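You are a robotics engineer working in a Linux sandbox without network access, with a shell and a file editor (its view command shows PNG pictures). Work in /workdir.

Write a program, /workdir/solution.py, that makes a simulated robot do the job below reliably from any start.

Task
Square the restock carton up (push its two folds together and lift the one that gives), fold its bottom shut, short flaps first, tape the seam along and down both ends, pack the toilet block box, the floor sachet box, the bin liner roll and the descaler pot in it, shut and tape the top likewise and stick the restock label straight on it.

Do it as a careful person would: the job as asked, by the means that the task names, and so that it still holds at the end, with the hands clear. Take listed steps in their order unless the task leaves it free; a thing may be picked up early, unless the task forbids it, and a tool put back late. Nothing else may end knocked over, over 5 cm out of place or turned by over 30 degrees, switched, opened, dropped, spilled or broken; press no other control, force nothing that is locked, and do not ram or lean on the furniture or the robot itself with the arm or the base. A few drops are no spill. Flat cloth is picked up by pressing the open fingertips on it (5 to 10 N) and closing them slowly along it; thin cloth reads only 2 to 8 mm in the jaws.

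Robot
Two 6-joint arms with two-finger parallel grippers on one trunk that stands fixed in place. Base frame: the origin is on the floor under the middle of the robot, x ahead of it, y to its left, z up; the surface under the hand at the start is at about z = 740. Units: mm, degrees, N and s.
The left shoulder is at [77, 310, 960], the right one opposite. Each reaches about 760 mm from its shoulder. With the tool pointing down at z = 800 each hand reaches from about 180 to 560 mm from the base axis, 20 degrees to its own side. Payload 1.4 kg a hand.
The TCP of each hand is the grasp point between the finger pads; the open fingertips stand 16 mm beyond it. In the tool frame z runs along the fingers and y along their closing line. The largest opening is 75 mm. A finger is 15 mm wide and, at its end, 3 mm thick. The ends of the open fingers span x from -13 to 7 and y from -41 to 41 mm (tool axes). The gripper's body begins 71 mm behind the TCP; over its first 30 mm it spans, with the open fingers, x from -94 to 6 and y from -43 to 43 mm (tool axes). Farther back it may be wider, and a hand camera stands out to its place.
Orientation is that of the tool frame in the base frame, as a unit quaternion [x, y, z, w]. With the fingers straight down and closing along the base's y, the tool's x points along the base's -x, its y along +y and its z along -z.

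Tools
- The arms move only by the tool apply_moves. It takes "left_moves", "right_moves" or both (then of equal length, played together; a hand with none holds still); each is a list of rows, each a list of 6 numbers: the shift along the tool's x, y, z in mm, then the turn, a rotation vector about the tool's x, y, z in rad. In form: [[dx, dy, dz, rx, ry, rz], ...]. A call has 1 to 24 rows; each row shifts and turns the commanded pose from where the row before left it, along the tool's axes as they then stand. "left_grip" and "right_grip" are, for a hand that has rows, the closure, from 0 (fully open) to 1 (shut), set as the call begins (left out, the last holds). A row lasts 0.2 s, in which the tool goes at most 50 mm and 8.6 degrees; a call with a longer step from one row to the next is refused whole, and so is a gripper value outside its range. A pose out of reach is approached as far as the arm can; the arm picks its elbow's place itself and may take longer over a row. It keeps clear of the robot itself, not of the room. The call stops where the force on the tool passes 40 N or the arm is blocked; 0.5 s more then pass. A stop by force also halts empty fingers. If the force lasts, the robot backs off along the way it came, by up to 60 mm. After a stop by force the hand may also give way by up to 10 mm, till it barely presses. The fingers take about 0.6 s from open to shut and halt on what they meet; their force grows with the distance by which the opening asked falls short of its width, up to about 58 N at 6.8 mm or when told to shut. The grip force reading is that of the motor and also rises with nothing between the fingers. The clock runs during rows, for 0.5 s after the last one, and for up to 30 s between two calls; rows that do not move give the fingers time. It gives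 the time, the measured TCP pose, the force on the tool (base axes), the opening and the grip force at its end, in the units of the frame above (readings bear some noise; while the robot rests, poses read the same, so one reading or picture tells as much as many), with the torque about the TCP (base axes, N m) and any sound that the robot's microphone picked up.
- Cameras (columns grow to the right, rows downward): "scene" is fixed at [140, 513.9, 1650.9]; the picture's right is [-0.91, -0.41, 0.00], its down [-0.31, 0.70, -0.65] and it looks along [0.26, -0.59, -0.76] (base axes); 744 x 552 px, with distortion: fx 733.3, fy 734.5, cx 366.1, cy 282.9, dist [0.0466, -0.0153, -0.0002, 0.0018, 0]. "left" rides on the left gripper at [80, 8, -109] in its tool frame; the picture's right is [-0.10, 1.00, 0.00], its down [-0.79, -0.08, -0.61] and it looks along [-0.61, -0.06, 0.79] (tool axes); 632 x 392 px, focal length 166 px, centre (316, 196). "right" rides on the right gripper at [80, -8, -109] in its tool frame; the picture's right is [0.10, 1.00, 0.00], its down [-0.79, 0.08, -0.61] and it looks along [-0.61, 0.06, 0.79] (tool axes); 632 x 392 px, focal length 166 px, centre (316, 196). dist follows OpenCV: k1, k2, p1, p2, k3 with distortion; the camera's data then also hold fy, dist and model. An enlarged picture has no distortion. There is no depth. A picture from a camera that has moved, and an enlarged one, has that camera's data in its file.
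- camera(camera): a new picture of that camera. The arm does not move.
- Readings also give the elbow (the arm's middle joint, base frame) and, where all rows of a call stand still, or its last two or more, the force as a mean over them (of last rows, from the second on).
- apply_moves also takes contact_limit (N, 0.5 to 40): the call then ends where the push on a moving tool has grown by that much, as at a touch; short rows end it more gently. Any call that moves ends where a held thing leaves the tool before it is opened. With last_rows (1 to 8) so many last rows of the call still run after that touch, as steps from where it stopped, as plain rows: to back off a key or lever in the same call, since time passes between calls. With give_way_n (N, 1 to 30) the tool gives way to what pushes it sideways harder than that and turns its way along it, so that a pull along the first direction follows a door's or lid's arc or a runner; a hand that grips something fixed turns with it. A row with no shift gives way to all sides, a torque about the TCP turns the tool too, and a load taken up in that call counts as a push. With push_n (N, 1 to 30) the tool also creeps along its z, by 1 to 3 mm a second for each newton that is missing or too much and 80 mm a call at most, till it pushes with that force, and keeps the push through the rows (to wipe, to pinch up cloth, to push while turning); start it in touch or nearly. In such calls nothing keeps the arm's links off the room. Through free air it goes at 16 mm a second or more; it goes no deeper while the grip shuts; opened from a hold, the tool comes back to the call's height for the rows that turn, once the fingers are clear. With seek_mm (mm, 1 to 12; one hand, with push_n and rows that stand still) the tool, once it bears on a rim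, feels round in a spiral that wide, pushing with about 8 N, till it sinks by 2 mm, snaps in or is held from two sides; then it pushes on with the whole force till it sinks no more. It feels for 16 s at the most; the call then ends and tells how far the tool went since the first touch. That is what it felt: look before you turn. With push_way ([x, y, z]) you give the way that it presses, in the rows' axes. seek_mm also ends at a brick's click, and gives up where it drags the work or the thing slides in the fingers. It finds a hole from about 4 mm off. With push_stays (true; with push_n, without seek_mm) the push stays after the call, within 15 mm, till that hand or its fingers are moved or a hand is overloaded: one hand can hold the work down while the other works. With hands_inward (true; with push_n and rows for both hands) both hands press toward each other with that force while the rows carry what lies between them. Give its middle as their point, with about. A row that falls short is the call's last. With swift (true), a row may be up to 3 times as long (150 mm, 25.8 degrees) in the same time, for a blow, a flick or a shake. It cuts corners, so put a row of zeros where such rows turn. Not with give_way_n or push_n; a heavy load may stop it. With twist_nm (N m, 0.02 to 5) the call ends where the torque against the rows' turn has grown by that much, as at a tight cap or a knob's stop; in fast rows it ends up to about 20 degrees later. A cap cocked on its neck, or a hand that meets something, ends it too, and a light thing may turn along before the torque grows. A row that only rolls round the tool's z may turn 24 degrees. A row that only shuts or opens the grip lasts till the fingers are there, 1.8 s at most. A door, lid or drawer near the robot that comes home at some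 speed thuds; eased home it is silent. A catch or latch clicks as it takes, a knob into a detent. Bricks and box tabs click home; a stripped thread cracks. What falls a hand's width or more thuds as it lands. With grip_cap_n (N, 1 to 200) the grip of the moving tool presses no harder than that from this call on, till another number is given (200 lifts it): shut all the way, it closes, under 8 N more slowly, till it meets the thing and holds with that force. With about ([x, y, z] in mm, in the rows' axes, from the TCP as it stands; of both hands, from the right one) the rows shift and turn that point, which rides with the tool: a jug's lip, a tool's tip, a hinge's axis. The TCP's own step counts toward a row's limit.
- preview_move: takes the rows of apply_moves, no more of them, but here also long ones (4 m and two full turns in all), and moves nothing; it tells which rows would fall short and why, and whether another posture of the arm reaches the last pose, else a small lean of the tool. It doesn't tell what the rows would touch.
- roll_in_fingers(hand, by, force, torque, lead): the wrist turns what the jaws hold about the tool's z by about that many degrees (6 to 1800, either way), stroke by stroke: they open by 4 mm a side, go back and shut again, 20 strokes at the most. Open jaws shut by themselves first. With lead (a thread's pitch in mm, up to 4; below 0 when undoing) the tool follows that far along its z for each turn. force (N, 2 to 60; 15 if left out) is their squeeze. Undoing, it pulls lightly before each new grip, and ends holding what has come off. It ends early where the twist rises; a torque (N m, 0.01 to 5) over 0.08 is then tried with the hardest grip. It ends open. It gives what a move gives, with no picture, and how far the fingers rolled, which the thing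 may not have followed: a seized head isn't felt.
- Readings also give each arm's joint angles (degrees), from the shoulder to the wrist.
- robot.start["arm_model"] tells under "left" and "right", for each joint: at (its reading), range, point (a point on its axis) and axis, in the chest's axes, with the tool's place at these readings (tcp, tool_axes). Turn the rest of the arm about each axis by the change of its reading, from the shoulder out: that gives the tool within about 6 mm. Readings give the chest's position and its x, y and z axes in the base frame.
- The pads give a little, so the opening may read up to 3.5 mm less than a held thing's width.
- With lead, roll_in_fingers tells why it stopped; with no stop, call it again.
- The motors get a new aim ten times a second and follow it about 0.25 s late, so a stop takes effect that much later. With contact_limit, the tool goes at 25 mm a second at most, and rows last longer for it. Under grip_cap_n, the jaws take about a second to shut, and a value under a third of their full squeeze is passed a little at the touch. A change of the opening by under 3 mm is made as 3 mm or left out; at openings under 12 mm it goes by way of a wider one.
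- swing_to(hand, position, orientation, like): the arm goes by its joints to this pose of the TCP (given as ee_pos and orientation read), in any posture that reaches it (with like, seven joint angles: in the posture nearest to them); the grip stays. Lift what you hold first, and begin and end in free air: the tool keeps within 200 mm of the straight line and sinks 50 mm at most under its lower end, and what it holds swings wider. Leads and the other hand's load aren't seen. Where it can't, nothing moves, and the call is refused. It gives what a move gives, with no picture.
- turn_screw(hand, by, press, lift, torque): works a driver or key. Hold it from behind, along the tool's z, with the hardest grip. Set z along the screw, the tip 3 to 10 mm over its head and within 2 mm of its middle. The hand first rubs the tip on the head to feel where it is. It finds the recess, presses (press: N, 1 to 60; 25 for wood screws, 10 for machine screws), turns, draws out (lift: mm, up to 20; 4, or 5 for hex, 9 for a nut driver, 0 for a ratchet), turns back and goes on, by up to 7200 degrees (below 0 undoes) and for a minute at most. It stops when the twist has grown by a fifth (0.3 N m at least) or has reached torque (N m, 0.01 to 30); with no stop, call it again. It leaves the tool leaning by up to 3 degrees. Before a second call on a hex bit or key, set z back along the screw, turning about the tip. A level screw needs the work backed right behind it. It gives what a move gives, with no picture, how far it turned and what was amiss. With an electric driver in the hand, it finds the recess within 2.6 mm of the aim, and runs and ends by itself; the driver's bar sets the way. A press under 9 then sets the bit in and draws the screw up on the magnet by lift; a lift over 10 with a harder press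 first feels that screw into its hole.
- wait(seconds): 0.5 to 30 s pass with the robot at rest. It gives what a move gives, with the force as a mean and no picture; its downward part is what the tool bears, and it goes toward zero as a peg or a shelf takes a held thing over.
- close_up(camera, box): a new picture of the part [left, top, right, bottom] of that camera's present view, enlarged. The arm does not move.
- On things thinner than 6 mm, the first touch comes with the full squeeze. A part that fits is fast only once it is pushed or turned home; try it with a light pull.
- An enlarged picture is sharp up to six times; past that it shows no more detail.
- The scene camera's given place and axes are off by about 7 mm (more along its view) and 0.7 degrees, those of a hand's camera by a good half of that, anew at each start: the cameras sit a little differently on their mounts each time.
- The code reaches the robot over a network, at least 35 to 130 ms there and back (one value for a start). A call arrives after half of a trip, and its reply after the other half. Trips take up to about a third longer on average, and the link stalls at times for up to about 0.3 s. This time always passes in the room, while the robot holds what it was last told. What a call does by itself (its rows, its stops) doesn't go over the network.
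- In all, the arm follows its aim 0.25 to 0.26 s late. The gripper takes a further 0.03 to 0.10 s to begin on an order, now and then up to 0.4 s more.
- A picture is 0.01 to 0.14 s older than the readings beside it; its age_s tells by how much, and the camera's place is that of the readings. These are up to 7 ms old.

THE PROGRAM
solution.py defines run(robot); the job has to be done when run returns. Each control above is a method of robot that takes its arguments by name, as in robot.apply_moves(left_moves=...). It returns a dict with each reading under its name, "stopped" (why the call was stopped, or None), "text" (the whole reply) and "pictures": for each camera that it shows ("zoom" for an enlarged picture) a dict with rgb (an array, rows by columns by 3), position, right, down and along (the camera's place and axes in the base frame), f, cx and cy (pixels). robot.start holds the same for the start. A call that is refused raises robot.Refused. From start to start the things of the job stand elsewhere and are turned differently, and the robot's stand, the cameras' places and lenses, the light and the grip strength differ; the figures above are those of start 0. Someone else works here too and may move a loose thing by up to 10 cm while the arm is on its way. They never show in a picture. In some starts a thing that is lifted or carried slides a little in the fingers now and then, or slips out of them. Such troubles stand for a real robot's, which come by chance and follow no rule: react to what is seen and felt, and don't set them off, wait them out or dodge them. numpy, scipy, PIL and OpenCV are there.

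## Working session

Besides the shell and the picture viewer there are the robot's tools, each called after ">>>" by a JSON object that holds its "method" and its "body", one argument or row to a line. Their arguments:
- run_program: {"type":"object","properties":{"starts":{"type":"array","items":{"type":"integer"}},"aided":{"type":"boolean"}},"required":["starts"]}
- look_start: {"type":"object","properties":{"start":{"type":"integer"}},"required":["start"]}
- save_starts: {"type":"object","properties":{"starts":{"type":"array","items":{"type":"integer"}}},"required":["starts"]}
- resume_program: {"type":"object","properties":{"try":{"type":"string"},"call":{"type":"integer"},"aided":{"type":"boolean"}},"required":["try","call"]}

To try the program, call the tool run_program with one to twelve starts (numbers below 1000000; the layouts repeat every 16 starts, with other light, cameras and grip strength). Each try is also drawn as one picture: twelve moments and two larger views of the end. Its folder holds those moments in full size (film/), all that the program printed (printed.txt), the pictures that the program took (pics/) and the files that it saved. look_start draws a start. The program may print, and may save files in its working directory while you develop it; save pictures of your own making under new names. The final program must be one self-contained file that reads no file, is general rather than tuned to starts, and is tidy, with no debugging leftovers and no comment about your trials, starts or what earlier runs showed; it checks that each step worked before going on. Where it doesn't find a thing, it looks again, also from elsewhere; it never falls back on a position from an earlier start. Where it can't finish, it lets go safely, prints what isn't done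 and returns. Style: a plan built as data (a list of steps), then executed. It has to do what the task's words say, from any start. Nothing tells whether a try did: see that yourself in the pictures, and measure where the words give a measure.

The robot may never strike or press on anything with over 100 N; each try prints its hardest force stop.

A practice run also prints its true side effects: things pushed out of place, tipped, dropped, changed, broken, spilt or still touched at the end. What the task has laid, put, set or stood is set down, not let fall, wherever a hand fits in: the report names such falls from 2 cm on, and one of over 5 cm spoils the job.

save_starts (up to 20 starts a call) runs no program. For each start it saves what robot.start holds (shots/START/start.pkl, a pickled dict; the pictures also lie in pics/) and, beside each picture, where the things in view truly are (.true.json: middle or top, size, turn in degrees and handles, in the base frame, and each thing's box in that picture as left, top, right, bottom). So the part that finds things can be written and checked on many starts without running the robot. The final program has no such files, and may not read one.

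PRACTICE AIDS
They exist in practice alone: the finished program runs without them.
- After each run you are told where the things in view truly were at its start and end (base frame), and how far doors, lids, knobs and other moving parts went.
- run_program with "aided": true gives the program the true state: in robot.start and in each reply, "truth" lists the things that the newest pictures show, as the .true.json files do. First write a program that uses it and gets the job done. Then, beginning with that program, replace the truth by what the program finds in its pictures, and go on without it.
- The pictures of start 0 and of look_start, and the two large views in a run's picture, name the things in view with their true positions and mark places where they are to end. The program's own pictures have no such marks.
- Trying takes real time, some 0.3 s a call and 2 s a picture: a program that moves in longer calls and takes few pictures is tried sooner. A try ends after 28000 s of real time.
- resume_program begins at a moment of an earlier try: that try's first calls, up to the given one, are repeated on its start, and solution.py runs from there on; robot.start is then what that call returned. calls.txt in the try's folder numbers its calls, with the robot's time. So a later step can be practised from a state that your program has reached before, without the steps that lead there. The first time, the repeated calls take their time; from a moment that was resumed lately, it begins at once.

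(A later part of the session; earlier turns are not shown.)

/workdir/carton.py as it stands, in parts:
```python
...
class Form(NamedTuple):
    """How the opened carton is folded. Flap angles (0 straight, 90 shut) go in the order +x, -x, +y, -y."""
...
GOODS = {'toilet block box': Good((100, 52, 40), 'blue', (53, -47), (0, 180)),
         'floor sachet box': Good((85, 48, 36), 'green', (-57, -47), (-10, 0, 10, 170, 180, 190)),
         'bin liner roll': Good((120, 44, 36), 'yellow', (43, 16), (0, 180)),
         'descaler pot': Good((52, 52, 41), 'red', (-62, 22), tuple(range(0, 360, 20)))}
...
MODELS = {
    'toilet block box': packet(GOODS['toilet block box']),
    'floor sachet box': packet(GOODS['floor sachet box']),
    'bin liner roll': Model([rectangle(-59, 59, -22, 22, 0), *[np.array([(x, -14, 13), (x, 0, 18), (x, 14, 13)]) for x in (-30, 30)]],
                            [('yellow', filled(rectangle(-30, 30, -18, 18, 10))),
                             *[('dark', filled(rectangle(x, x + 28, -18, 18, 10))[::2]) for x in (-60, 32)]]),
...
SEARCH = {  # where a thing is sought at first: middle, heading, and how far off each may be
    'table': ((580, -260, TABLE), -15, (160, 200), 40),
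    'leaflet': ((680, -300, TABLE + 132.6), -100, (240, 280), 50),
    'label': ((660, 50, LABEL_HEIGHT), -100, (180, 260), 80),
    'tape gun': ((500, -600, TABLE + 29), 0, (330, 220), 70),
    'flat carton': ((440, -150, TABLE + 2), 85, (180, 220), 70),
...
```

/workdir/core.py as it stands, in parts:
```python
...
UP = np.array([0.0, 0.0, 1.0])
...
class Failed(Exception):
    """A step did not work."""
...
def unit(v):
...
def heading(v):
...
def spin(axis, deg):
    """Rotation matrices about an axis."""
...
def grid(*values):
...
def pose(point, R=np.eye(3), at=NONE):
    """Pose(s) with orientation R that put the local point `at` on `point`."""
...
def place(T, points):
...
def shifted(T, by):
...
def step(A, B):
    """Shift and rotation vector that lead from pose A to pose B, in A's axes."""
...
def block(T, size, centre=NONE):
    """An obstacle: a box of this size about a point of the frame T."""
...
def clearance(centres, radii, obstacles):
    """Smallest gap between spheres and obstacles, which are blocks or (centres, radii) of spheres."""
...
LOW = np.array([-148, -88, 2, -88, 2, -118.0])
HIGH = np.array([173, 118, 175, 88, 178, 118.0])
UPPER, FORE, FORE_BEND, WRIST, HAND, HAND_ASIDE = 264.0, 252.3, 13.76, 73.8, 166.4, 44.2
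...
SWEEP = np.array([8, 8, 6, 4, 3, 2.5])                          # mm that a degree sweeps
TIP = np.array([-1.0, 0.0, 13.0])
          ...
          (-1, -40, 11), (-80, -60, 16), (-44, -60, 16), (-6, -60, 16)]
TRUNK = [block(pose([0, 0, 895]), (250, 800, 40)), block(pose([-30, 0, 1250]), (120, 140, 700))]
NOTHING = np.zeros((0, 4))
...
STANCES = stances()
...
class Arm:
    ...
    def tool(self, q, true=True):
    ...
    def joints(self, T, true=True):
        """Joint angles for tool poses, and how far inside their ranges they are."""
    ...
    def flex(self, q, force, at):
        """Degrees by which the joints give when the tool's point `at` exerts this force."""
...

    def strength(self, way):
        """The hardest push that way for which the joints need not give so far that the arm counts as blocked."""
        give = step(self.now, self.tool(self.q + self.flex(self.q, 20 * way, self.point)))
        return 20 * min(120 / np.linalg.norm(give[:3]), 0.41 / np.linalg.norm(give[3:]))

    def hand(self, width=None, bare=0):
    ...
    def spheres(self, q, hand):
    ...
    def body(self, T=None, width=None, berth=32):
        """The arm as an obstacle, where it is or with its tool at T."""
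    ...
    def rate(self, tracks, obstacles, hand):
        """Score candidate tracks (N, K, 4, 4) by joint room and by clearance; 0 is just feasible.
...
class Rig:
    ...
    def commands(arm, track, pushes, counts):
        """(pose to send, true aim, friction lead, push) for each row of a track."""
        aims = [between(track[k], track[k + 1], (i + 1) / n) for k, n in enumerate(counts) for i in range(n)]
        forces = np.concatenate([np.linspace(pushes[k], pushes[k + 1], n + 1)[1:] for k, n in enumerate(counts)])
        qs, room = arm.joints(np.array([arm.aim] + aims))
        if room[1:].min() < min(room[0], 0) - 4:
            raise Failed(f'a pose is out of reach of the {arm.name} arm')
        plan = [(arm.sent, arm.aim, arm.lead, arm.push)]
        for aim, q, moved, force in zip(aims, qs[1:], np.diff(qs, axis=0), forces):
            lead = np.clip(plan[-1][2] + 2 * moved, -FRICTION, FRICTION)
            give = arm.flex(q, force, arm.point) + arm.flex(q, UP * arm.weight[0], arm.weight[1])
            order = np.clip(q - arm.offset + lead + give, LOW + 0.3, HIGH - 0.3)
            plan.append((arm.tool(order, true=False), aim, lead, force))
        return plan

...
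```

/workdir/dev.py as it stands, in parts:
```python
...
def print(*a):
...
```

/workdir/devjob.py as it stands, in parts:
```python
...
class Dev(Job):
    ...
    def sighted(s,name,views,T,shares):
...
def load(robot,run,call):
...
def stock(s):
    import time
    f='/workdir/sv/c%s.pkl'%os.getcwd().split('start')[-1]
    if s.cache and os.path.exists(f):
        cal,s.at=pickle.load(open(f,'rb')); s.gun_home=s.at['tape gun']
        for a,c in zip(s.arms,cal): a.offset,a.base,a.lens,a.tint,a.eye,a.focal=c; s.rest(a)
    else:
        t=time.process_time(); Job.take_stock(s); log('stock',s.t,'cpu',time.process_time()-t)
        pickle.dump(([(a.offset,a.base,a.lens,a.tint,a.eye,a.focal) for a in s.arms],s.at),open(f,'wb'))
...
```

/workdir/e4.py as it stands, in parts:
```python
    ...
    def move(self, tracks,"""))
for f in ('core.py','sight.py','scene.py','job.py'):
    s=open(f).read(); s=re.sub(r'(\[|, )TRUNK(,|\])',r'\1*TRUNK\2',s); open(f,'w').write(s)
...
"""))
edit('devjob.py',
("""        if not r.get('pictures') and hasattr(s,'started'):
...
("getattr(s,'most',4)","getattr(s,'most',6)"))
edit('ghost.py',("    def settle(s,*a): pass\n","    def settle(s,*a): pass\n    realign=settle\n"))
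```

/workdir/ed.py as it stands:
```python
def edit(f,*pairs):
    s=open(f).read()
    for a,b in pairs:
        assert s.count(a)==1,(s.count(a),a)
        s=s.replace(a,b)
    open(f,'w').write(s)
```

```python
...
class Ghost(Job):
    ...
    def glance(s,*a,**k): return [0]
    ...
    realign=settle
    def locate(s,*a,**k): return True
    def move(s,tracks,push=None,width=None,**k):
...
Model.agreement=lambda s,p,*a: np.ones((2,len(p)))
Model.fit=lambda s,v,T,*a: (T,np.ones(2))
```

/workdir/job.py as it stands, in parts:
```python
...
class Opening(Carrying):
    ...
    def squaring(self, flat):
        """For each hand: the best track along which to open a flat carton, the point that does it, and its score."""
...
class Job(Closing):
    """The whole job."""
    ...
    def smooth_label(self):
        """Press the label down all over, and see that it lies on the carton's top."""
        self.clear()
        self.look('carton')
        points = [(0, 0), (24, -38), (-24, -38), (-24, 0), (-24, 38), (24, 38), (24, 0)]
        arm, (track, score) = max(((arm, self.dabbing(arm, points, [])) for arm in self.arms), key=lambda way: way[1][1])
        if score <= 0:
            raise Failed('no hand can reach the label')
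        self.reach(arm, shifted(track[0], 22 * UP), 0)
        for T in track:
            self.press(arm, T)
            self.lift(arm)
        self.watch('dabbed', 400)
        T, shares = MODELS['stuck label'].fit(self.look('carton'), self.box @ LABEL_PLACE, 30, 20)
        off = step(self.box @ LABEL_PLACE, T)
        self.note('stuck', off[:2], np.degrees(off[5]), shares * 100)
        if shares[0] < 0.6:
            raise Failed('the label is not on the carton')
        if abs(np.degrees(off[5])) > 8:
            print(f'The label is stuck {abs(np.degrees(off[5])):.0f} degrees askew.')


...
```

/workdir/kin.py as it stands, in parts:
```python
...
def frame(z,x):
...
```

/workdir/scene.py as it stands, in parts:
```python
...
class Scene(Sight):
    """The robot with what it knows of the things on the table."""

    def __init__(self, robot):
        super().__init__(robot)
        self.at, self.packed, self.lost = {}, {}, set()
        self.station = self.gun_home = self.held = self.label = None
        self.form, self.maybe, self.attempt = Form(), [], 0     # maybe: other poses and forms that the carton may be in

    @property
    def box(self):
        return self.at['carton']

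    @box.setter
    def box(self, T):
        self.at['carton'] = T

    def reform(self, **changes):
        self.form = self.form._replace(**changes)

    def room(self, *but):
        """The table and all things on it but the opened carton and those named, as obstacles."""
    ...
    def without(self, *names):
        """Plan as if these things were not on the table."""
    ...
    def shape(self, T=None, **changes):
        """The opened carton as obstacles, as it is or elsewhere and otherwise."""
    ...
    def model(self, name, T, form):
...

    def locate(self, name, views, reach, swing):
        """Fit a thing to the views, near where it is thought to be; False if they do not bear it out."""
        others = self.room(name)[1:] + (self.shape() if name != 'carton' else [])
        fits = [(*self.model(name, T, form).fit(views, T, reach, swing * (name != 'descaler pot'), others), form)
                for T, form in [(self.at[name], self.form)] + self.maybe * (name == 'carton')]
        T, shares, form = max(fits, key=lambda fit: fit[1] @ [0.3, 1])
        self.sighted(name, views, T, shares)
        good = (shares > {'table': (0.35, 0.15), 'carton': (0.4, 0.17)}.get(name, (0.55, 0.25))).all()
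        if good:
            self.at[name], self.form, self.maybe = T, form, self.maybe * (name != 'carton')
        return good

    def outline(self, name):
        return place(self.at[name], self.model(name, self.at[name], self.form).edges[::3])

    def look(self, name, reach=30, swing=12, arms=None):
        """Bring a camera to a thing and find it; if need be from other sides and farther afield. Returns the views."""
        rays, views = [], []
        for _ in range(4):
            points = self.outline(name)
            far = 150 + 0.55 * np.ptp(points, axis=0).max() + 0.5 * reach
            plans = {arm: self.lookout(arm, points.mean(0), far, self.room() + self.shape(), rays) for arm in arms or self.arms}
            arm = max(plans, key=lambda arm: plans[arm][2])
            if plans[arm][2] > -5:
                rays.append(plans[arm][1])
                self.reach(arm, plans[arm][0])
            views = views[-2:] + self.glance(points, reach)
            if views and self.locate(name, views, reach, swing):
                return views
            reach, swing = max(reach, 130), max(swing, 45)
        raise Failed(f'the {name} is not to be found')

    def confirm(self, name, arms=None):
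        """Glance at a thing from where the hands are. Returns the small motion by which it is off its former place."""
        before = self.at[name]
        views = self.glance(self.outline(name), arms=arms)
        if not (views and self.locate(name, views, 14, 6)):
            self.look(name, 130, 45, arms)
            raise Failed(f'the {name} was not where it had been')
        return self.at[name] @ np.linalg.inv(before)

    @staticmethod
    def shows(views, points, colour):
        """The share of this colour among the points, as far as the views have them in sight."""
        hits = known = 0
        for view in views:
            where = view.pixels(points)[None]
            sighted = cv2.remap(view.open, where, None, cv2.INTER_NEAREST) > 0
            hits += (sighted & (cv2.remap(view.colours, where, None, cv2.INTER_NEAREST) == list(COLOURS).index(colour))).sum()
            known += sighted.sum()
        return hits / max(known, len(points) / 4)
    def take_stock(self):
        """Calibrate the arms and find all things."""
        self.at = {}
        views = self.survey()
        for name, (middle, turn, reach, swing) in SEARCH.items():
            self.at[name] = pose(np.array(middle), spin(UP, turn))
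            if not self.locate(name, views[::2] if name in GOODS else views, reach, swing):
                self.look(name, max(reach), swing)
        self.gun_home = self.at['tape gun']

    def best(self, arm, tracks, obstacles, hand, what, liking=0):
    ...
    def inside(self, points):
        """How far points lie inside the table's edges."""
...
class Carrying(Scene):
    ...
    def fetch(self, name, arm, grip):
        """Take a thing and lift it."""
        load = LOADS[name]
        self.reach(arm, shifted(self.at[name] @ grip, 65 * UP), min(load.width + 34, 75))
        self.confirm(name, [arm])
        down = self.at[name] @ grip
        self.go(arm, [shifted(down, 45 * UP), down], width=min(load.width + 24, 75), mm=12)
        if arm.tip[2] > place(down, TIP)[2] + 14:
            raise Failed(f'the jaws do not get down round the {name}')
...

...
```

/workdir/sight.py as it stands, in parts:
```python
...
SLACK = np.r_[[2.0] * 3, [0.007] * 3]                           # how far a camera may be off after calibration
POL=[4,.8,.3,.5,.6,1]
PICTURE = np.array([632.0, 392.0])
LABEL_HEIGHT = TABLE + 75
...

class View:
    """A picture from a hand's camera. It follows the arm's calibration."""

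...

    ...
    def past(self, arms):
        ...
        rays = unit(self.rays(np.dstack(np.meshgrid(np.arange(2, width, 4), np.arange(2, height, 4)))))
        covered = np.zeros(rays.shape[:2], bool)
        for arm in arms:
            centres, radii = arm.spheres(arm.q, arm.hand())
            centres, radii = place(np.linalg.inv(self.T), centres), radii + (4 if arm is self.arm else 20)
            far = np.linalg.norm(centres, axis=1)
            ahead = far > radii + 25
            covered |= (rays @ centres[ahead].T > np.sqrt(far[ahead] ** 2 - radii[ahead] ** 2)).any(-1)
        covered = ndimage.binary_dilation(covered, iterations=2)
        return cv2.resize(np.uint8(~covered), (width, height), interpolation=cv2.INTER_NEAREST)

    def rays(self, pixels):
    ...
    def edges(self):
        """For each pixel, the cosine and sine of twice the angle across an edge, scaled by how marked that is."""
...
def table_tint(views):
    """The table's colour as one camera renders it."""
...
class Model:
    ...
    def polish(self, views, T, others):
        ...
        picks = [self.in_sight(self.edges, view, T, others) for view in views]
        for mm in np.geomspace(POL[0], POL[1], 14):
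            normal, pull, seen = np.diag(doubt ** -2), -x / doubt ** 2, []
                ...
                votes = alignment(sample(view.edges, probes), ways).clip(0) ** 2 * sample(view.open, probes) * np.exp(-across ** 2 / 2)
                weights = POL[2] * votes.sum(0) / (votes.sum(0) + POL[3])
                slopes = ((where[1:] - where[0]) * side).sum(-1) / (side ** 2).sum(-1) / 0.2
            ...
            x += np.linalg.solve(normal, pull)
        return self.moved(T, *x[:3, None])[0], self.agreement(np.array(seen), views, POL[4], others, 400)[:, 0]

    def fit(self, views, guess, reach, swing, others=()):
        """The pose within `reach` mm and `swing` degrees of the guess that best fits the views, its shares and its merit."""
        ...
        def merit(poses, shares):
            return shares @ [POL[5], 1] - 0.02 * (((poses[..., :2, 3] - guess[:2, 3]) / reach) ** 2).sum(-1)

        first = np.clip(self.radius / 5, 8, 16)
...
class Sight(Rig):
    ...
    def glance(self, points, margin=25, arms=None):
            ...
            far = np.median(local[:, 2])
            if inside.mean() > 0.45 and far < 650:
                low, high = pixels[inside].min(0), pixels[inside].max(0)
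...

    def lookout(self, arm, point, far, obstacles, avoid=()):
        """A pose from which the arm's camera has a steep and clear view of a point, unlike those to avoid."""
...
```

```bash
cd /workdir && cp job.py job_v2.py && cp scene.py scene_v2.py && cp core.py core_v2.py && python3 - <<'EOF'
from ed import edit
edit('core.py',
("TRUNK = [block(pose([0, 0, 895]), (250, 800, 40)), block(pose([-30, 0, 1250]), (120, 140, 700))]",
 "TRUNK = [block(pose([0, 0, 895]), (250, 800, 40)), block(pose([-30, 0, 1250]), (120, 140, 700)),\n         block(pose([0, 0, 415]), (320, 880, 830))]"),
('''    def strength(self, way):
        """The hardest push that way for which the joints need not give so far that the arm counts as blocked."""
        give = step(self.now, self.tool(self.q + self.flex(self.q, 20 * way, self.point)))
        return 20 * min(120 / np.linalg.norm(give[:3]), 0.41 / np.linalg.norm(give[3:]))
''','''    def strength(self, T, way):
        """The hardest push from this pose for which the joints need not give so far that the arm counts as blocked."""
        q = self.joints(T)[0]
        give = step(self.tool(q), self.tool(q + self.flex(q, 20 * way, TIP)))
        return 20 * min(112 / np.linalg.norm(give[:3]), 0.41 / np.linalg.norm(give[3:]))
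'''),
('''        qs, room = arm.joints(np.array([arm.aim] + aims))
        if room[1:].min() < min(room[0], 0) - 4:
''','''        qs = arm.joints(np.array([arm.aim] + aims))[0]
        beyond = np.abs(qs[1:] - arm.offset - (HIGH + LOW) / 2) - (HIGH - LOW) / 2
        if beyond.max() > 4 or qs[1:, 2].min() < min(FORE_BEND + 4, qs[0, 2] - 1):
'''))
edit('sight.py',
('''class View:
''','''def covered(rays, centres, radii):
    """Which unit rays from a camera meet one of these spheres, given in its frame."""
    far = np.linalg.norm(centres, axis=1)
    ahead = far > radii + 25
    return (rays @ centres[ahead].T > np.sqrt(far[ahead] ** 2 - radii[ahead] ** 2)).any(-1)


class View:
'''),
('''        covered = np.zeros(rays.shape[:2], bool)
        for arm in arms:
            centres, radii = arm.spheres(arm.q, arm.hand())
            centres, radii = place(np.linalg.inv(self.T), centres), radii + (4 if arm is self.arm else 20)
            far = np.linalg.norm(centres, axis=1)
            ahead = far > radii + 25
            covered |= (rays @ centres[ahead].T > np.sqrt(far[ahead] ** 2 - radii[ahead] ** 2)).any(-1)
        covered = ndimage.binary_dilation(covered, iterations=2)
        return cv2.resize(np.uint8(~covered), (width, height), interpolation=cv2.INTER_NEAREST)
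''','''        robot = np.zeros(rays.shape[:2], bool)
        for arm in arms:
            centres, radii = arm.spheres(arm.q, arm.hand())
            robot |= covered(rays, place(np.linalg.inv(self.T), centres), radii + (4 if arm is self.arm else 20))
        robot = ndimage.binary_dilation(robot, iterations=2)
        return cv2.resize(np.uint8(~robot), (width, height), interpolation=cv2.INTER_NEAREST)
'''),
('''            if inside.mean() > 0.45 and far < 650:''','''            if inside.mean() > 0.4 and far < 650:'''),
)
s=open('sight.py').read()
i=s.index('    def lookout(')
s=s[:i]+'''    def lookout(self, arm, points, far, obstacles, avoid=()):
        """A pose from which the arm's camera has a steep and whole view of some points, unlike those to avoid.
        Returns it with its line of sight and its score."""
        aside, ahead, k = grid([-0.4, 0, 0.4], [-0.3, -0.1], np.flatnonzero(STANCES[:, 2, 2] < -0.4)[::2])
        rays = (STANCES[k] @ unit(np.c_[ahead, aside, 0 * aside + 1])[..., None])[..., 0]
        steep = (rays[:, 2] < -0.6) & (rays[:, 2] > -0.95)
        for ray in avoid:
            steep &= rays @ ray < 0.9
        rays, middle, other, hand = rays[steep], points.mean(0), self.other(arm).body(berth=55), arm.hand()
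        poses = pose(middle - far * rays, STANCES[k[steep]], arm.eye[:3, 3])
        scores = arm.rate(poses[:, None], [[*TRUNK, other, *obstacles]], hand).clip(None, 1.2)
        local = place(np.linalg.inv(poses @ arm.eye), points[::len(points) // 24 + 1])
        seen = (np.abs(arm.focal * local[..., :2]) < 0.46 * PICTURE * local[..., 2:]).all(-1)
        seen &= ~covered(unit(local), place(np.linalg.inv(arm.eye), hand[:, :3]), hand[:, 3] + 8)
        sight = middle - np.linspace(0.25, 0.9, 5)[:, None] * far * rays[:, None]
        scores = np.where(scores > 0.4, scores + 3 * seen.mean(1) + clearance(sight, 0, [other]).clip(None, 60) / 60, -9)
        scores -= np.linalg.norm((arm.joints(poses)[0] - arm.q) * SWEEP, axis=1) / 500
        return poses[scores.argmax()], rays[scores.argmax()], scores.max()
'''
open('sight.py','w').write(s)
EOF
cat > p8.py <<'EOF'
"""take_stock's fits on the saved surveys"""
from devjob import *
import time
for L in map(int,sys.argv[1:]):
    arms,views,T=pickle.load(open(f'sv/{L}.pkl','rb'))
    old=pickle.load(open('sv/at.pkl','rb'))[L]
    for a in arms: a.tint=table_tint([v for v in views if v.arm is a])
    j=Job.__new__(Job); j.at={}; j.form=Form(); o=f'{L} '; t=time.time()
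    for name,(middle,turn,reach,swing) in SEARCH.items():
        G=pose(np.array(middle),spin(UP,turn))
        P,sh,m=MODELS[name].fit(views[::2] if name in GOODS else views,G,reach,swing*('pot' not in name),j.room(name)[1:]); j.at[name]=P
        o+=f"|{name[:3]} {sh[0]*100:.0f} {sh[1]*100:.0f} d{np.linalg.norm((P-old[name])[:3,3]):.0f}"
    print(o,f'{time.time()-t:.0f}s',flush=True)
EOF
export OMP_NUM_THREADS=1; (python3 p8.py 0 1 2 3 4 5 6 7 > v/p1.txt 2>&1 & python3 p8.py 8 9 10 11 12 13 14 15 > v/p2.txt 2>&1; wait); cat v/p1.txt v/p2.txt
```

```text
0 |tab 59 46 d0|lea 96 40 d1|lab 93 68 d0|tap 84 52 d0|fla 90 42 d0|toi 94 65 d0|flo 92 65 d0|bin 90 27 d1|des 95 73 d0 32s
1 |tab 63 45 d0|lea 93 42 d0|lab 93 63 d0|tap 85 56 d0|fla 91 45 d0|toi 90 53 d0|flo 94 55 d0|bin 92 47 d0|des 97 70 d0 34s
2 |tab 42 35 d0|lea 96 41 d0|lab 94 67 d0|tap 85 51 d0|fla 82 46 d0|toi 90 62 d0|flo 93 57 d0|bin 90 47 d0|des 95 70 d0 36s
3 |tab 59 39 d0|lea 88 43 d0|lab 94 66 d0|tap 85 57 d0|fla 88 42 d0|toi 84 63 d0|flo 93 62 d0|bin 90 54 d0|des 97 75 d0 35s
4 |tab 65 42 d0|lea 98 45 d0|lab 93 70 d0|tap 87 59 d0|fla 90 48 d0|toi 93 65 d0|flo 89 49 d277|bin 88 45 d0|des 95 64 d0 32s
5 |tab 51 48 d0|lea 92 39 d0|lab 92 66 d0|tap 85 59 d0|fla 64 41 d0|toi 91 63 d0|flo 93 63 d0|bin 88 32 d0|des 96 71 d0 34s
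6 |tab 65 49 d0|lea 97 44 d0|lab 94 73 d0|tap 82 53 d0|fla 93 50 d0|toi 92 64 d0|flo 91 64 d0|bin 88 55 d0|des 97 67 d0 34s
7 |tab 66 47 d1|lea 96 45 d0|lab 92 68 d0|tap 88 57 d0|fla 93 50 d0|toi 91 78 d0|flo 92 65 d0|bin 92 52 d0|des 98 70 d1 34s
8 |tab 58 41 d0|lea 96 43 d0|lab 94 63 d0|tap 88 57 d0|fla 84 40 d0|toi 87 59 d0|flo 93 62 d0|bin 86 47 d0|des 96 75 d0 31s
9 |tab 67 42 d0|lea 97 41 d0|lab 93 67 d0|tap 78 47 d1|fla 93 48 d0|toi 82 54 d0|flo 91 57 d0|bin 90 49 d0|des 97 63 d0 34s
10 |tab 65 46 d0|lea 94 41 d1|lab 95 68 d0|tap 86 57 d0|fla 93 40 d0|toi 81 54 d0|flo 92 53 d0|bin 90 45 d0|des 96 67 d0 36s
11 |tab 64 40 d0|lea 90 43 d0|lab 92 63 d0|tap 85 55 d0|fla 92 47 d0|toi 90 51 d1|flo 93 53 d0|bin 88 42 d0|des 97 69 d0 35s
12 |tab 64 50 d0|lea 96 43 d0|lab 93 69 d0|tap 83 56 d0|fla 90 44 d2|toi 91 57 d0|flo 94 55 d0|bin 88 41 d0|des 98 71 d0 34s
13 |tab 65 45 d0|lea 97 46 d0|lab 92 66 d0|tap 85 55 d0|fla 91 45 d0|toi 87 62 d1|flo 93 58 d0|bin 85 46 d0|des 97 70 d0 34s
14 |tab 61 42 d2|lea 91 44 d0|lab 94 66 d0|tap 87 57 d1|fla 88 42 d2|toi 83 52 d0|flo 90 57 d0|bin 90 52 d0|des 94 72 d0 33s
15 |tab 61 44 d0|lea 93 41 d4|lab 94 62 d0|tap 75 49 d0|fla 91 44 d0|toi 85 56 d0|flo 93 72 d0|bin 88 42 d0|des 96 68 d0 36s
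```

```bash
cd /workdir && cat > p9.py <<'EOF'
from devjob import *
L=4
arms,views,T=pickle.load(open(f'sv/{L}.pkl','rb'))
old=pickle.load(open('sv/at.pkl','rb'))[L]
for a in arms: a.tint=table_tint([v for v in views if v.arm is a])
for k,t in T.items():
    if any(g in k for g in GOODS): print(k,t['centre'],t['yaw'])
for n in GOODS: print(n,old[n][:3,3],heading(old[n][:3,0]))
j=Job.__new__(Job); j.at={k:v for k,v in old.items() if k not in list(GOODS)[1:]}; j.form=Form()
name='floor sachet box'; middle,turn,reach,swing=SEARCH[name]
for G,r,s in ((pose(np.array(middle),spin(UP,turn)),reach,swing),(old[name],20,20)):
    P,sh,m=MODELS[name].fit(views[::2],G,r,s,j.room(name)[1:]); print(P[:3,3],heading(P[:3,0]),sh*100,m)
EOF
OMP_NUM_THREADS=1 python3 p9.py
```

```text
Traceback (most recent call last):
  File "/workdir/p9.py", line 7, in <module>
    if any(g in k for g in GOODS): print(k,t['centre'],t['yaw'])
                                           ~^^^^^^^^^^
TypeError: list indices must be integers or slices, not str
```

```bash
cd /workdir && sed -i "s/print(k,t\['centre'\],t\['yaw'\])/print(k,[(u.get('centre'),u.get('yaw')) for u in t])/" p9.py && OMP_NUM_THREADS=1 python3 p9.py
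```

```text
toilet block box [([523.0, 133.0, 760.0], -23.0), ([523.0, 133.0, 760.0], -23.0), ([523.0, 133.0, 760.0], -23.0), ([523.0, 133.0, 760.0], -23.0), ([523.0, 133.0, 760.0], -23.0), ([523.0, 133.0, 760.0], -23.0), ([523.0, 133.0, 760.0], -23.0), ([523.0, 133.0, 760.0], -23.0), ([523.0, 133.0, 760.0], -23.0), ([523.0, 133.0, 760.0], -23.0), ([523.0, 133.0, 760.0], -23.0), ([523.0, 133.0, 760.0], -23.0), ([523.0, 133.0, 760.0], -23.0), ([523.0, 133.0, 760.0], -23.0), ([523.0, 133.0, 760.0], -23.0), ([523.0, 133.0, 760.0], -23.0), ([523.0, 133.0, 760.0], -23.0), ([523.0, 133.0, 760.0], -23.0), ([523.0, 133.0, 760.0], -23.0), ([523.0, 133.0, 760.0], -23.0), ([523.0, 133.0, 760.0], -23.0), ([523.0, 133.0, 760.0], -23.0), ([523.0, 133.0, 760.0], -23.0), ([523.0, 133.0, 760.0], -23.0), ([523.0, 133.0, 760.0], -23.0), ([523.0, 133.0, 760.0], -23.0), ([523.0, 133.0, 760.0], -23.0), ([523.0, 133.0, 760.0], -23.0), ([523.0, 133.0, 760.0], -23.0), ([523.0, 133.0, 760.0], -23.0), ([523.0, 133.0, 760.0], -23.0), ([523.0, 133.0, 760.0], -23.0), ([523.0, 133.0, 760.0], -23.0), ([523.0, 133.0, 760.0], -23.0), ([523.0, 133.0, 760.0], -23.0), ([523.0, 133.0, 760.0], -23.0), ([523.0, 133.0, 760.0], -23.0), ([523.0, 133.0, 760.0], -23.0), ([523.0, 133.0, 760.0], -23.0), ([523.0, 133.0, 760.0], -23.0), ([523.0, 133.0, 760.0], -23.0), ([523.0, 133.0, 760.0], -23.0), ([523.0, 133.0, 760.0], -23.0), ([523.0, 133.0, 760.0], -23.0), ([523.0, 133.0, 760.0], -23.0), ([523.0, 133.0, 760.0], -23.0), ([523.0, 133.0, 760.0], -23.0), ([523.0, 133.0, 760.0], -23.0)]
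floor sachet box [([325.0, -61.0, 758.0], 50.0), ([325.0, -61.0, 758.0], 50.0), ([325.0, -61.0, 758.0], 50.0), ([325.0, -61.0, 758.0], 50.0), ([325.0, -61.0, 758.0], 50.0), ([325.0, -61.0, 758.0], 50.0), ([325.0, -61.0, 758.0], 50.0), ([325.0, -61.0, 758.0], 50.0), ([325.0, -61.0, 758.0], 50.0), ([325.0, -61.0, 758.0], 50.0), ([325.0, -61.0, 758.0], 50.0), ([325.0, -61.0, 758.0], 50.0), ([325.0, -61.0, 758.0], 50.0), ([325.0, -61.0, 758.0], 50.0), ([325.0, -61.0, 758.0], 50.0), ([325.0, -61.0, 758.0], 50.0), ([325.0, -61.0, 758.0], 50.0), ([325.0, -61.0, 758.0], 50.0), ([325.0, -61.0, 758.0], 50.0), ([325.0, -61.0, 758.0], 50.0), ([325.0, -61.0, 758.0], 50.0), ([325.0, -61.0, 758.0], 50.0), ([325.0, -61.0, 758.0], 50.0), ([325.0, -61.0, 758.0], 50.0), ([325.0, -61.0, 758.0], 50.0), ([325.0, -61.0, 758.0], 50.0), ([325.0, -61.0, 758.0], 50.0), ([325.0, -61.0, 758.0], 50.0), ([325.0, -61.0, 758.0], 50.0), ([325.0, -61.0, 758.0], 50.0), ([325.0, -61.0, 758.0], 50.0), ([325.0, -61.0, 758.0], 50.0), ([325.0, -61.0, 758.0], 50.0), ([325.0, -61.0, 758.0], 50.0), ([325.0, -61.0, 758.0], 50.0), ([325.0, -61.0, 758.0], 50.0), ([325.0, -61.0, 758.0], 50.0), ([325.0, -61.0, 758.0], 50.0), ([325.0, -61.0, 758.0], 50.0), ([325.0, -61.0, 758.0], 50.0), ([325.0, -61.0, 758.0], 50.0), ([325.0, -61.0, 758.0], 50.0), ([325.0, -61.0, 758.0], 50.0), ([325.0, -61.0, 758.0], 50.0), ([325.0, -61.0, 758.0], 50.0), ([325.0, -61.0, 758.0], 50.0), ([325.0, -61.0, 758.0], 50.0), ([325.0, -61.0, 758.0], 50.0)]
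bin liner roll [([613.0, 249.0, 758.0], -164.0), ([613.0, 249.0, 758.0], -164.0), ([613.0, 249.0, 758.0], -164.0), ([613.0, 249.0, 758.0], -164.0), ([613.0, 249.0, 758.0], -164.0), ([613.0, 249.0, 758.0], -164.0), ([613.0, 249.0, 758.0], -164.0), ([613.0, 249.0, 758.0], -164.0), ([613.0, 249.0, 758.0], -164.0), ([613.0, 249.0, 758.0], -164.0), ([613.0, 249.0, 758.0], -164.0), ([613.0, 249.0, 758.0], -164.0), ([613.0, 249.0, 758.0], -164.0), ([613.0, 249.0, 758.0], -164.0), ([613.0, 249.0, 758.0], -164.0), ([613.0, 249.0, 758.0], -164.0), ([613.0, 249.0, 758.0], -164.0), ([613.0, 249.0, 758.0], -164.0), ([613.0, 249.0, 758.0], -164.0), ([613.0, 249.0, 758.0], -164.0), ([613.0, 249.0, 758.0], -164.0), ([613.0, 249.0, 758.0], -164.0), ([613.0, 249.0, 758.0], -164.0), ([613.0, 249.0, 758.0], -164.0), ([613.0, 249.0, 758.0], -164.0), ([613.0, 249.0, 758.0], -164.0), ([613.0, 249.0, 758.0], -164.0), ([613.0, 249.0, 758.0], -164.0), ([613.0, 249.0, 758.0], -164.0), ([613.0, 249.0, 758.0], -164.0), ([613.0, 249.0, 758.0], -164.0), ([613.0, 249.0, 758.0], -164.0), ([613.0, 249.0, 758.0], -164.0), ([613.0, 249.0, 758.0], -164.0), ([613.0, 249.0, 758.0], -164.0), ([613.0, 249.0, 758.0], -164.0), ([613.0, 249.0, 758.0], -164.0), ([613.0, 249.0, 758.0], -164.0), ([613.0, 249.0, 758.0], -164.0), ([613.0, 249.0, 758.0], -164.0), ([613.0, 249.0, 758.0], -164.0), ([613.0, 249.0, 758.0], -164.0), ([613.0, 249.0, 758.0], -164.0), ([613.0, 249.0, 758.0], -164.0), ([613.0, 249.0, 758.0], -164.0), ([613.0, 249.0, 758.0], -164.0), ([613.0, 249.0, 758.0], -164.0), ([613.0, 249.0, 758.0], -164.0)]
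descaler pot [([394.0, 131.0, 760.0], -111.0), ([394.0, 131.0, 760.0], -111.0), ([394.0, 131.0, 760.0], -111.0), ([394.0, 131.0, 760.0], -111.0), ([394.0, 131.0, 760.0], -111.0), ([394.0, 131.0, 760.0], -111.0), ([394.0, 131.0, 760.0], -111.0), ([394.0, 131.0, 760.0], -111.0), ([394.0, 131.0, 760.0], -111.0), ([394.0, 131.0, 760.0], -111.0), ([394.0, 131.0, 760.0], -111.0), ([394.0, 131.0, 760.0], -111.0), ([394.0, 131.0, 760.0], -111.0), ([394.0, 131.0, 760.0], -111.0), ([394.0, 131.0, 760.0], -111.0), ([394.0, 131.0, 760.0], -111.0), ([394.0, 131.0, 760.0], -111.0), ([394.0, 131.0, 760.0], -111.0), ([394.0, 131.0, 760.0], -111.0), ([394.0, 131.0, 760.0], -111.0), ([394.0, 131.0, 760.0], -111.0), ([394.0, 131.0, 760.0], -111.0), ([394.0, 131.0, 760.0], -111.0), ([394.0, 131.0, 760.0], -111.0), ([394.0, 131.0, 760.0], -111.0), ([394.0, 131.0, 760.0], -111.0), ([394.0, 131.0, 760.0], -111.0), ([394.0, 131.0, 760.0], -111.0), ([394.0, 131.0, 760.0], -111.0), ([394.0, 131.0, 760.0], -111.0), ([394.0, 131.0, 760.0], -111.0), ([394.0, 131.0, 760.0], -111.0), ([394.0, 131.0, 760.0], -111.0), ([394.0, 131.0, 760.0], -111.0), ([394.0, 131.0, 760.0], -111.0), ([394.0, 131.0, 760.0], -111.0), ([394.0, 131.0, 760.0], -111.0), ([394.0, 131.0, 760.0], -111.0), ([394.0, 131.0, 760.0], -111.0), ([394.0, 131.0, 760.0], -111.0), ([394.0, 131.0, 760.0], -111.0), ([394.0, 131.0, 760.0], -111.0), ([394.0, 131.0, 760.0], -111.0), ([394.0, 131.0, 760.0], -111.0), ([394.0, 131.0, 760.0], -111.0), ([394.0, 131.0, 760.0], -111.0), ([394.0, 131.0, 760.0], -111.0), ([394.0, 131.0, 760.0], -111.0)]
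toilet block box [523.8 130.4 760. ] -22.51164157944221
floor sachet box [517.3 129.7 758. ] -25.028103433680112
bin liner roll [612.7 247.3 758. ] -163.30463529916977
descaler pot [394.2 126.6 760.5] 0.0
[324.4 -69.8 758. ] 50.39552531007336 [88.8 49. ] 1.3652968968321482
[519.4 127.1 758. ] -22.333784983449053 [98.  68.9] 1.6684032699463645
```

```bash
cd /workdir && python3 - <<'EOF'
from ed import edit
edit('sight.py',
('''            return shares @ [POL[5], 1] - 0.02 * (((poses[..., :2, 3] - guess[:2, 3]) / reach) ** 2).sum(-1)
''','''            taken = clearance(poses[..., None, :3, 3], 0, others) < 0
            return shares.sum(-1) - taken - 0.02 * (((poses[..., :2, 3] - guess[:2, 3]) / reach) ** 2).sum(-1)
'''),
("POL=[4,.8,.3,.5,.6,1]\n",""),
("np.geomspace(POL[0], POL[1], 14)","np.geomspace(4, 0.8, 14)"),
("weights = POL[2] * votes.sum(0) / (votes.sum(0) + POL[3])","weights = 0.3 * votes.sum(0) / (votes.sum(0) + 0.5)"),
("views, POL[4], others","views, 0.6, others"))
EOF
OMP_NUM_THREADS=1 python3 q1.py 061 | cut -c1-200; OMP_NUM_THREADS=1 python3 - <<'EOF'
import pickle,numpy as np
R=pickle.load(open('/workdir/v/q1.pkl','rb'))
for k in sorted({r[0] for r in R}):
    A=np.array([r[2] for r in R if r[0]==k]); W=A[A[:,4]>20]
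    print(k,'true',sorted((A[:,2]+A[:,3]).round().astype(int).tolist())[:5],'wrong',sorted((W[:,6]+W[:,7]).round().astype(int).tolist())[-5:])
EOF
```

```text
bin li     n  6 mm 7.1/9 (old 14.4/20) deg 0.4/1 (old 0.6) col 65-68 edge 46-51 | wrong col 51-73 edge 41-41
csideT     n 26 mm 3.1/7 (old 10.2/81) deg 0.9/3 (old 1.5) col 54-65 edge 25-33 | wrong col 60-74 edge 12-28
csideo     n  9 mm 4.0/7 (old 6.3/13) deg 0.6/2 (old 0.9) col 44-61 edge 21-30 | wrong col 53-58 edge 16-23
cup65-0    n  4 mm 6.7/9 (old 7.6/9) deg 0.6/1 (old 1.0) col 68-70 edge 29-31 | wrong col 70-75 edge 20-20
cup88-55   n  4 mm 5.2/6 (old 3.7/4) deg 0.7/1 (old 0.9) col 69-75 edge 30-38 | wrong col 72-73 edge 14-16
cup90-90   n 12 mm 3.8/7 (old 4.3/7) deg 0.8/1 (old 1.3) col 61-77 edge 23-37 | wrong col 64-76 edge 17-20
cupT       n  5 mm 2.9/5 (old 5.2/7) deg 3.2/5 (old 2.5) col 44-49 edge 34-36 | wrong col 51-59 edge 10-18
cupo       n 25 mm 3.6/7 (old 5.0/26) deg 0.7/2 (old 2.2) col 0-59 edge 17-26 | wrong col 51-71 edge 8-19
descal     n  3 mm 3.6/7 (old 4.8/9) deg 0.0/0 (old 0.0) col 80-80 edge 64-67 | wrong col 40-40 edge 7-7
flat c     n 54 mm 4.3/12 (old 7.6/16) deg 0.6/4 (old 1.3) col 50-67 edge 27-40 | wrong col 59-74 edge 18-31
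floor      n  6 mm 4.5/7 (old 5.1/8) deg 0.4/1 (old 0.5) col 72-74 edge 57-62 | wrong col 32-74 edge 22-31
tape g     n  8 mm 3.3/5 (old 5.4/20) deg 0.4/1 (old 0.4) col 61-74 edge 35-43
toilet     n 17 mm 2.5/6 (old 3.1/8) deg 0.4/1 (old 0.4) col 70-74 edge 54-63 | wrong col 18-67 edge 24-47
mean [39.   7.  67.3 12.4] 66 s
bin li true [111, 117, 120, 121, 122] wrong [70, 113]
csideT true [84, 87, 87, 88, 91] wrong [81, 84, 85, 98, 99]
csideo true [74, 77, 83, 84, 89] wrong [57, 67, 73, 75, 79]
cup65-0 true [97, 99, 102, 113] wrong [82, 86, 94]
cup88-55 true [99, 115, 116, 119] wrong [85, 86]
cup90-90 true [85, 92, 96, 102, 112] wrong [78, 80, 85, 87, 89]
cupT true [80, 82, 86, 90, 100] wrong [55, 58, 63, 77]
cupo true [22, 48, 72, 75, 76] wrong [72, 72, 75, 81, 87]
descal true [144, 147, 156] wrong [47]
flat c true [86, 89, 92, 92, 93] wrong [90, 90, 94, 96, 97]
floor  true [134, 134, 134, 137, 138] wrong [17, 17, 90, 95, 101]
tape g true [96, 114, 115, 116, 116] wrong []
toilet true [130, 133, 134, 135, 135] wrong [89, 92, 110, 111, 114]
```

```bash
cd /workdir && python3 - <<'EOF'
from ed import edit
s=open('scene.py').read()
i=s.index('    def locate('); k=s.index('    @staticmethod\n    def shows')
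s=s[:i]+'''    def locate(self, name, views, reach, swing):
        """Fit a thing to the views, near where it is thought to be; False if they do not bear it out.
        The best fit of a narrow search has to be the better, as the thing may be elsewhere."""
        others, guesses = self.room(name)[1:], [(self.at[name], self.form)]
        if name == 'carton':
            guesses = [(T, form._replace(corner=corner)) for T, form in guesses + self.maybe
                       for corner in ((76, 81, 86) if form.corner < 90 else (90,))]
        else:
            others += self.shape()
        fits = [(*self.model(name, T, form).fit(views, T, reach, swing * (name != 'descaler pot'), others), form) for T, form in guesses]
        T, (colours, edges), _, form = max(fits, key=lambda fit: fit[2])
        self.sighted(name, views, T, np.r_[colours, edges])
        sure = 0.45 if name in GOODS else 0.3 if name != 'carton' else 0.21 if T[2, 2] > 0.5 else 0.26
        good = colours > (0.55 if name in GOODS else 0.35) and edges > (sure if np.max(reach) < 100 else 0.15 + sure / 8)
        if good:
            self.at[name], self.form, self.maybe = T, form, self.maybe * (name != 'carton')
        return good

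    def outline(self, name):
        return place(self.at[name], self.model(name, self.at[name], self.form).edges[::3])

    def look(self, name, reach=30, swing=12, arms=None):
        """Bring a camera to a thing and find it; if need be from other sides and farther afield. Returns the views."""
        rays, views = [], []
        for wider in ((120, 30), (130, 45), (170, 90), (0, 0)):
            points = self.outline(name)
            far = 150 + 0.55 * np.ptp(points, axis=0).max() + 0.5 * reach
            plans = {arm: self.lookout(arm, points, far, self.room() + self.shape(), rays) for arm in arms or self.arms}
            arm = max(plans, key=lambda arm: plans[arm][2])
            if plans[arm][2] > -5:
                rays.append(plans[arm][1])
                self.reach(arm, plans[arm][0])
            views = views[-2:] + self.glance(points, reach)
            if views and self.locate(name, views, reach, swing):
                return views
            reach, swing = np.maximum((reach, swing), wider)
        raise Failed(f'the {name} is not to be found')

    def confirm(self, name, arms=None):
        """Glance at a thing from where the hands are; if that leaves a doubt, go and look, and come back.
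        Returns the small motion by which the thing is off its former place."""
        before, points, aims = self.at[name], self.outline(name), {arm: arm.aim for arm in self.arms}
        views = self.glance(points, arms=arms)
        if not (views and self.locate(name, views, 14, 6)):
            self.look(name, 110, 30, arms)
            if np.linalg.norm(place(self.at[name] @ np.linalg.inv(before), points) - points, axis=1).mean() > 18:
                raise Failed(f'the {name} was not where it had been')
            for arm, aim in aims.items():
                if not np.allclose(arm.aim, aim):
                    self.reach(arm, aim)
        return self.at[name] @ np.linalg.inv(before)

'''+s[k:]
open('scene.py','w').write(s)
edit('scene.py',
("        self.at, self.packed, self.lost = {}, {}, set()\n        self.station = self.gun_home = self.held = self.label = None",
 "        self.at, self.packed, self.homes, self.lost = {}, {}, {}, set()\n        self.station = self.held = self.label = None"),
('''    def reform(self''','''    @property
    def gun_home(self):
        return self.homes.get('tape gun', self.at.get('tape gun'))

    def reform(self'''),
("                self.look(name, max(reach), swing)\n        self.gun_home = self.at['tape gun']\n","                self.look(name, max(reach), swing)\n"),
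("        down = self.at[name] @ grip\n        self.go(arm, [shifted(down, 45 * UP), down]","        down = self.at[name] @ grip\n        self.homes.setdefault(name, self.at[name])\n        self.go(arm, [shifted(down, 45 * UP), down]"),
)
edit('ghost.py',("; s.gun_home=s.at['tape gun']",""),("(T,np.ones(2))","(T,np.ones(2),2)"))
edit('devjob.py',("; s.gun_home=s.at['tape gun']",""))
edit('job.py',("T, shares = MODELS['stuck label']","T, shares, _ = MODELS['stuck label']"))
import pickle,numpy as np
from job import *
A=pickle.load(open('sv/at.pkl','rb')); A[4]['floor sachet box']=pose([325,-61,758.],spin(UP,50.)); pickle.dump(A,open('sv/at.pkl','wb'))
EOF
cat > g10.py <<'EOF'
from ghost import *
for L in range(16):
    g=Ghost(L); flat=g.at['flat carton']
    with g.without(*GOODS):
        p=g.squaring(flat)
        print(L,flat[:2,3].round(),round(heading(flat[:3,0])),'score',[round(v[2],2) for v in p.values()],'str',[round(a.strength(v[0][1],-a.side*flat[:3,0]),1) for a,v in p.items()],'table',g.at['table'][:2,3].round(),round(heading(g.at['table'][:3,0])))
EOF
OMP_NUM_THREADS=1 python3 g10.py; grep -h -B1 -A3 "^lifted" runs/061_start*/log.txt | grep -E "^lifted|^   [0-9]" | sed 's/\[ */[/g; s/\. /  /g; s/\.\]/]/g; s/  */ /g' | cut -c1-150 | head -30
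```

```text
0 [ 419. -136.] 89 score [np.float64(1.33), np.float64(1.04)] str [np.float64(26.5), np.float64(20.4)] table [ 551. -223.] 0
1 [496. -76.] 119 score [np.float64(1.33), np.float64(-0.2)] str [np.float64(18.3), np.float64(16.8)] table [ 652. -170.] 0
2 [ 372. -121.] 83 score [np.float64(1.33), np.float64(1.68)] str [np.float64(29.8), np.float64(20.7)] table [ 552. -171.] 0
3 [444. -83.] 85 score [np.float64(1.33), np.float64(1.01)] str [np.float64(28.0), np.float64(20.2)] table [ 553. -120.] 0
4 [ 528. -139.] 89 score [np.float64(1.15), np.float64(1.06)] str [np.float64(21.0), np.float64(20.5)] table [ 601. -222.] 0
5 [ 326. -170.] 35 score [np.float64(1.06), np.float64(-1.0)] str [np.float64(20.2), np.float64(14.8)] table [ 410. -301.] -45
6 [ 500. -136.] 101 score [np.float64(1.33), np.float64(0.27)] str [np.float64(22.3), np.float64(17.3)] table [ 654. -221.] 0
7 [471. -38.] 90 score [np.float64(1.33), np.float64(1.06)] str [np.float64(28.8), np.float64(23.4)] table [ 603. -120.] 0
8 [ 487. -176.] 83 score [np.float64(1.33), np.float64(1.03)] str [np.float64(22.4), np.float64(20.5)] table [ 649. -273.] 0
9 [ 519. -236.] 90 score [np.float64(1.29), np.float64(1.13)] str [np.float64(19.4), np.float64(18.2)] table [ 655. -321.] 0
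10 [ 454. -286.] 107 score [np.float64(1.33), np.float64(-1.6)] str [np.float64(16.0), np.float64(18.3)] table [ 601. -321.] 0
11 [ 510. -188.] 92 score [np.float64(1.33), np.float64(1.41)] str [np.float64(21.6), np.float64(19.1)] table [ 650. -269.] 0
12 [ 470. -236.] 90 score [np.float64(1.33), np.float64(1.06)] str [np.float64(20.9), np.float64(18.7)] table [ 603. -321.] 0
13 [ 471. -135.] 90 score [np.float64(1.33), np.float64(1.12)] str [np.float64(24.9), np.float64(21.2)] table [ 602. -220.] 0
14 [373. -67.] 114 score [np.float64(1.27), np.float64(0.81)] str [np.float64(21.4), np.float64(19.9)] table [ 502. -170.] 0
15 [ 502. -112.] 82 score [np.float64(1.07), np.float64(1.68)] str [np.float64(20.1), np.float64(23.7)] table [ 553. -220.] 0
 7.2 [-1.1 -0.7 0.4] miss -2.31
lifted #118 t195 | l [430 -15 742] err [-2 -4 -0] F[0 9 9] w0 | r [425 -374 855] err [2 8 4] F[2 -8 0] w40
 405.63 390.28
 6.4 [-2.4 -2.2 -0.6] miss -7.76
lifted #106 t205 | l [468 58 748] err [0 -1 2] F[-3 9 5] w0 | r [629 -275 850] err [6 -3 3] F[4 -9 0] w41
 400.98 399.6
 7.4 [-1.5 -2.8 -0 ] miss -7.76
lifted #114 t222 | l [468 58 748] err [-0 -1 2] F[-3 8 5] w0 | r [627 -276 847] err [5 -4 -1] F[4 -9 -1] w41
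 398.9 399.23
 5.5 [-3 -0.4 -0.6] miss -7.76
lifted #122 t240 | l [468 59 748] err [-0 -1 2] F[1 6 2] w0 | r [621 -264 845] err [-2 8 -0] F[4 -8 -0] w41
 397.84 385.33
 6.4 [-1.3 -1.3 -0.7] miss -3.02
lifted #102 t194 | l [328 47 746] err [-1 -1 1] F[-2 7 5] w0 | r [454 -290 847] err [-5 5 1] F[2 -8 0] w40
 404.33 389.44
 7.2 [0.9 -1.3 -0.1] miss -1.67
lifted #35 t66 | l [382 7 746] err [-6 -3 1] F[2 7 6] w0 | r [347 -350 852] err [2 4 3] F[-1 -7 1] w40
 403.56 388.65
 7.2 [-2.7 -0.8 -0.3] miss -2.75
lifted #81 t151 | l [458 37 744] err [-2 -3 0] F[-0 9 9] w0 | r [443 -318 860] err [8 11 11] F[-1 -7 0] w40
 405.45 387.66
 6.4 [-2.3 -1.4 -0.2] miss -3.46
lifted #90 t156 | l [520 -112 745] err [-3 -5 0] F[-0 8 7] w0 | r [539 -464 847] err [2 6 3] F[2 -9 1] w40
 396.3 381.88
```

```bash
cd /workdir && ls shots/5 shots/5/pics runs/061_start5 | head -40; grep -h -E "TROUBLE|>>" runs/061_start*/log.txt | cut -c1-260 | grep -iE "refus|robot itself|body|trunk|near" | head
```

```text
runs/061_start5:
all.txt
calls.txt
film
film.png
log.txt
pics
printed.txt
see
solution.py
st
w

shots/5:
pics
start.pkl

shots/5/pics:
000_left.json
000_left.png
000_left.true.json
000_right.json
000_right.png
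000_right.true.json
000_scene.json
000_scene.png
000_scene.true.json
  >> 36 60.1 ["right hand out of reach, approached as far as the arm can: row 2 (row 2: the arm would meet the robot's body; short by 20.0 mm and 1.0 degrees)"]
  >> 66 108.9 ["right hand out of reach, approached as far as the arm can: row 2 (row 2: the arm would meet the robot's body; short by 20.0 mm and 1.0 degrees)"]
  >> 72 139.3 ["left hand out of reach, approached as far as the arm can: row 3 (row 3: the arm would meet the robot's body; short by 13.0 mm and 2.0 degrees)"]
```

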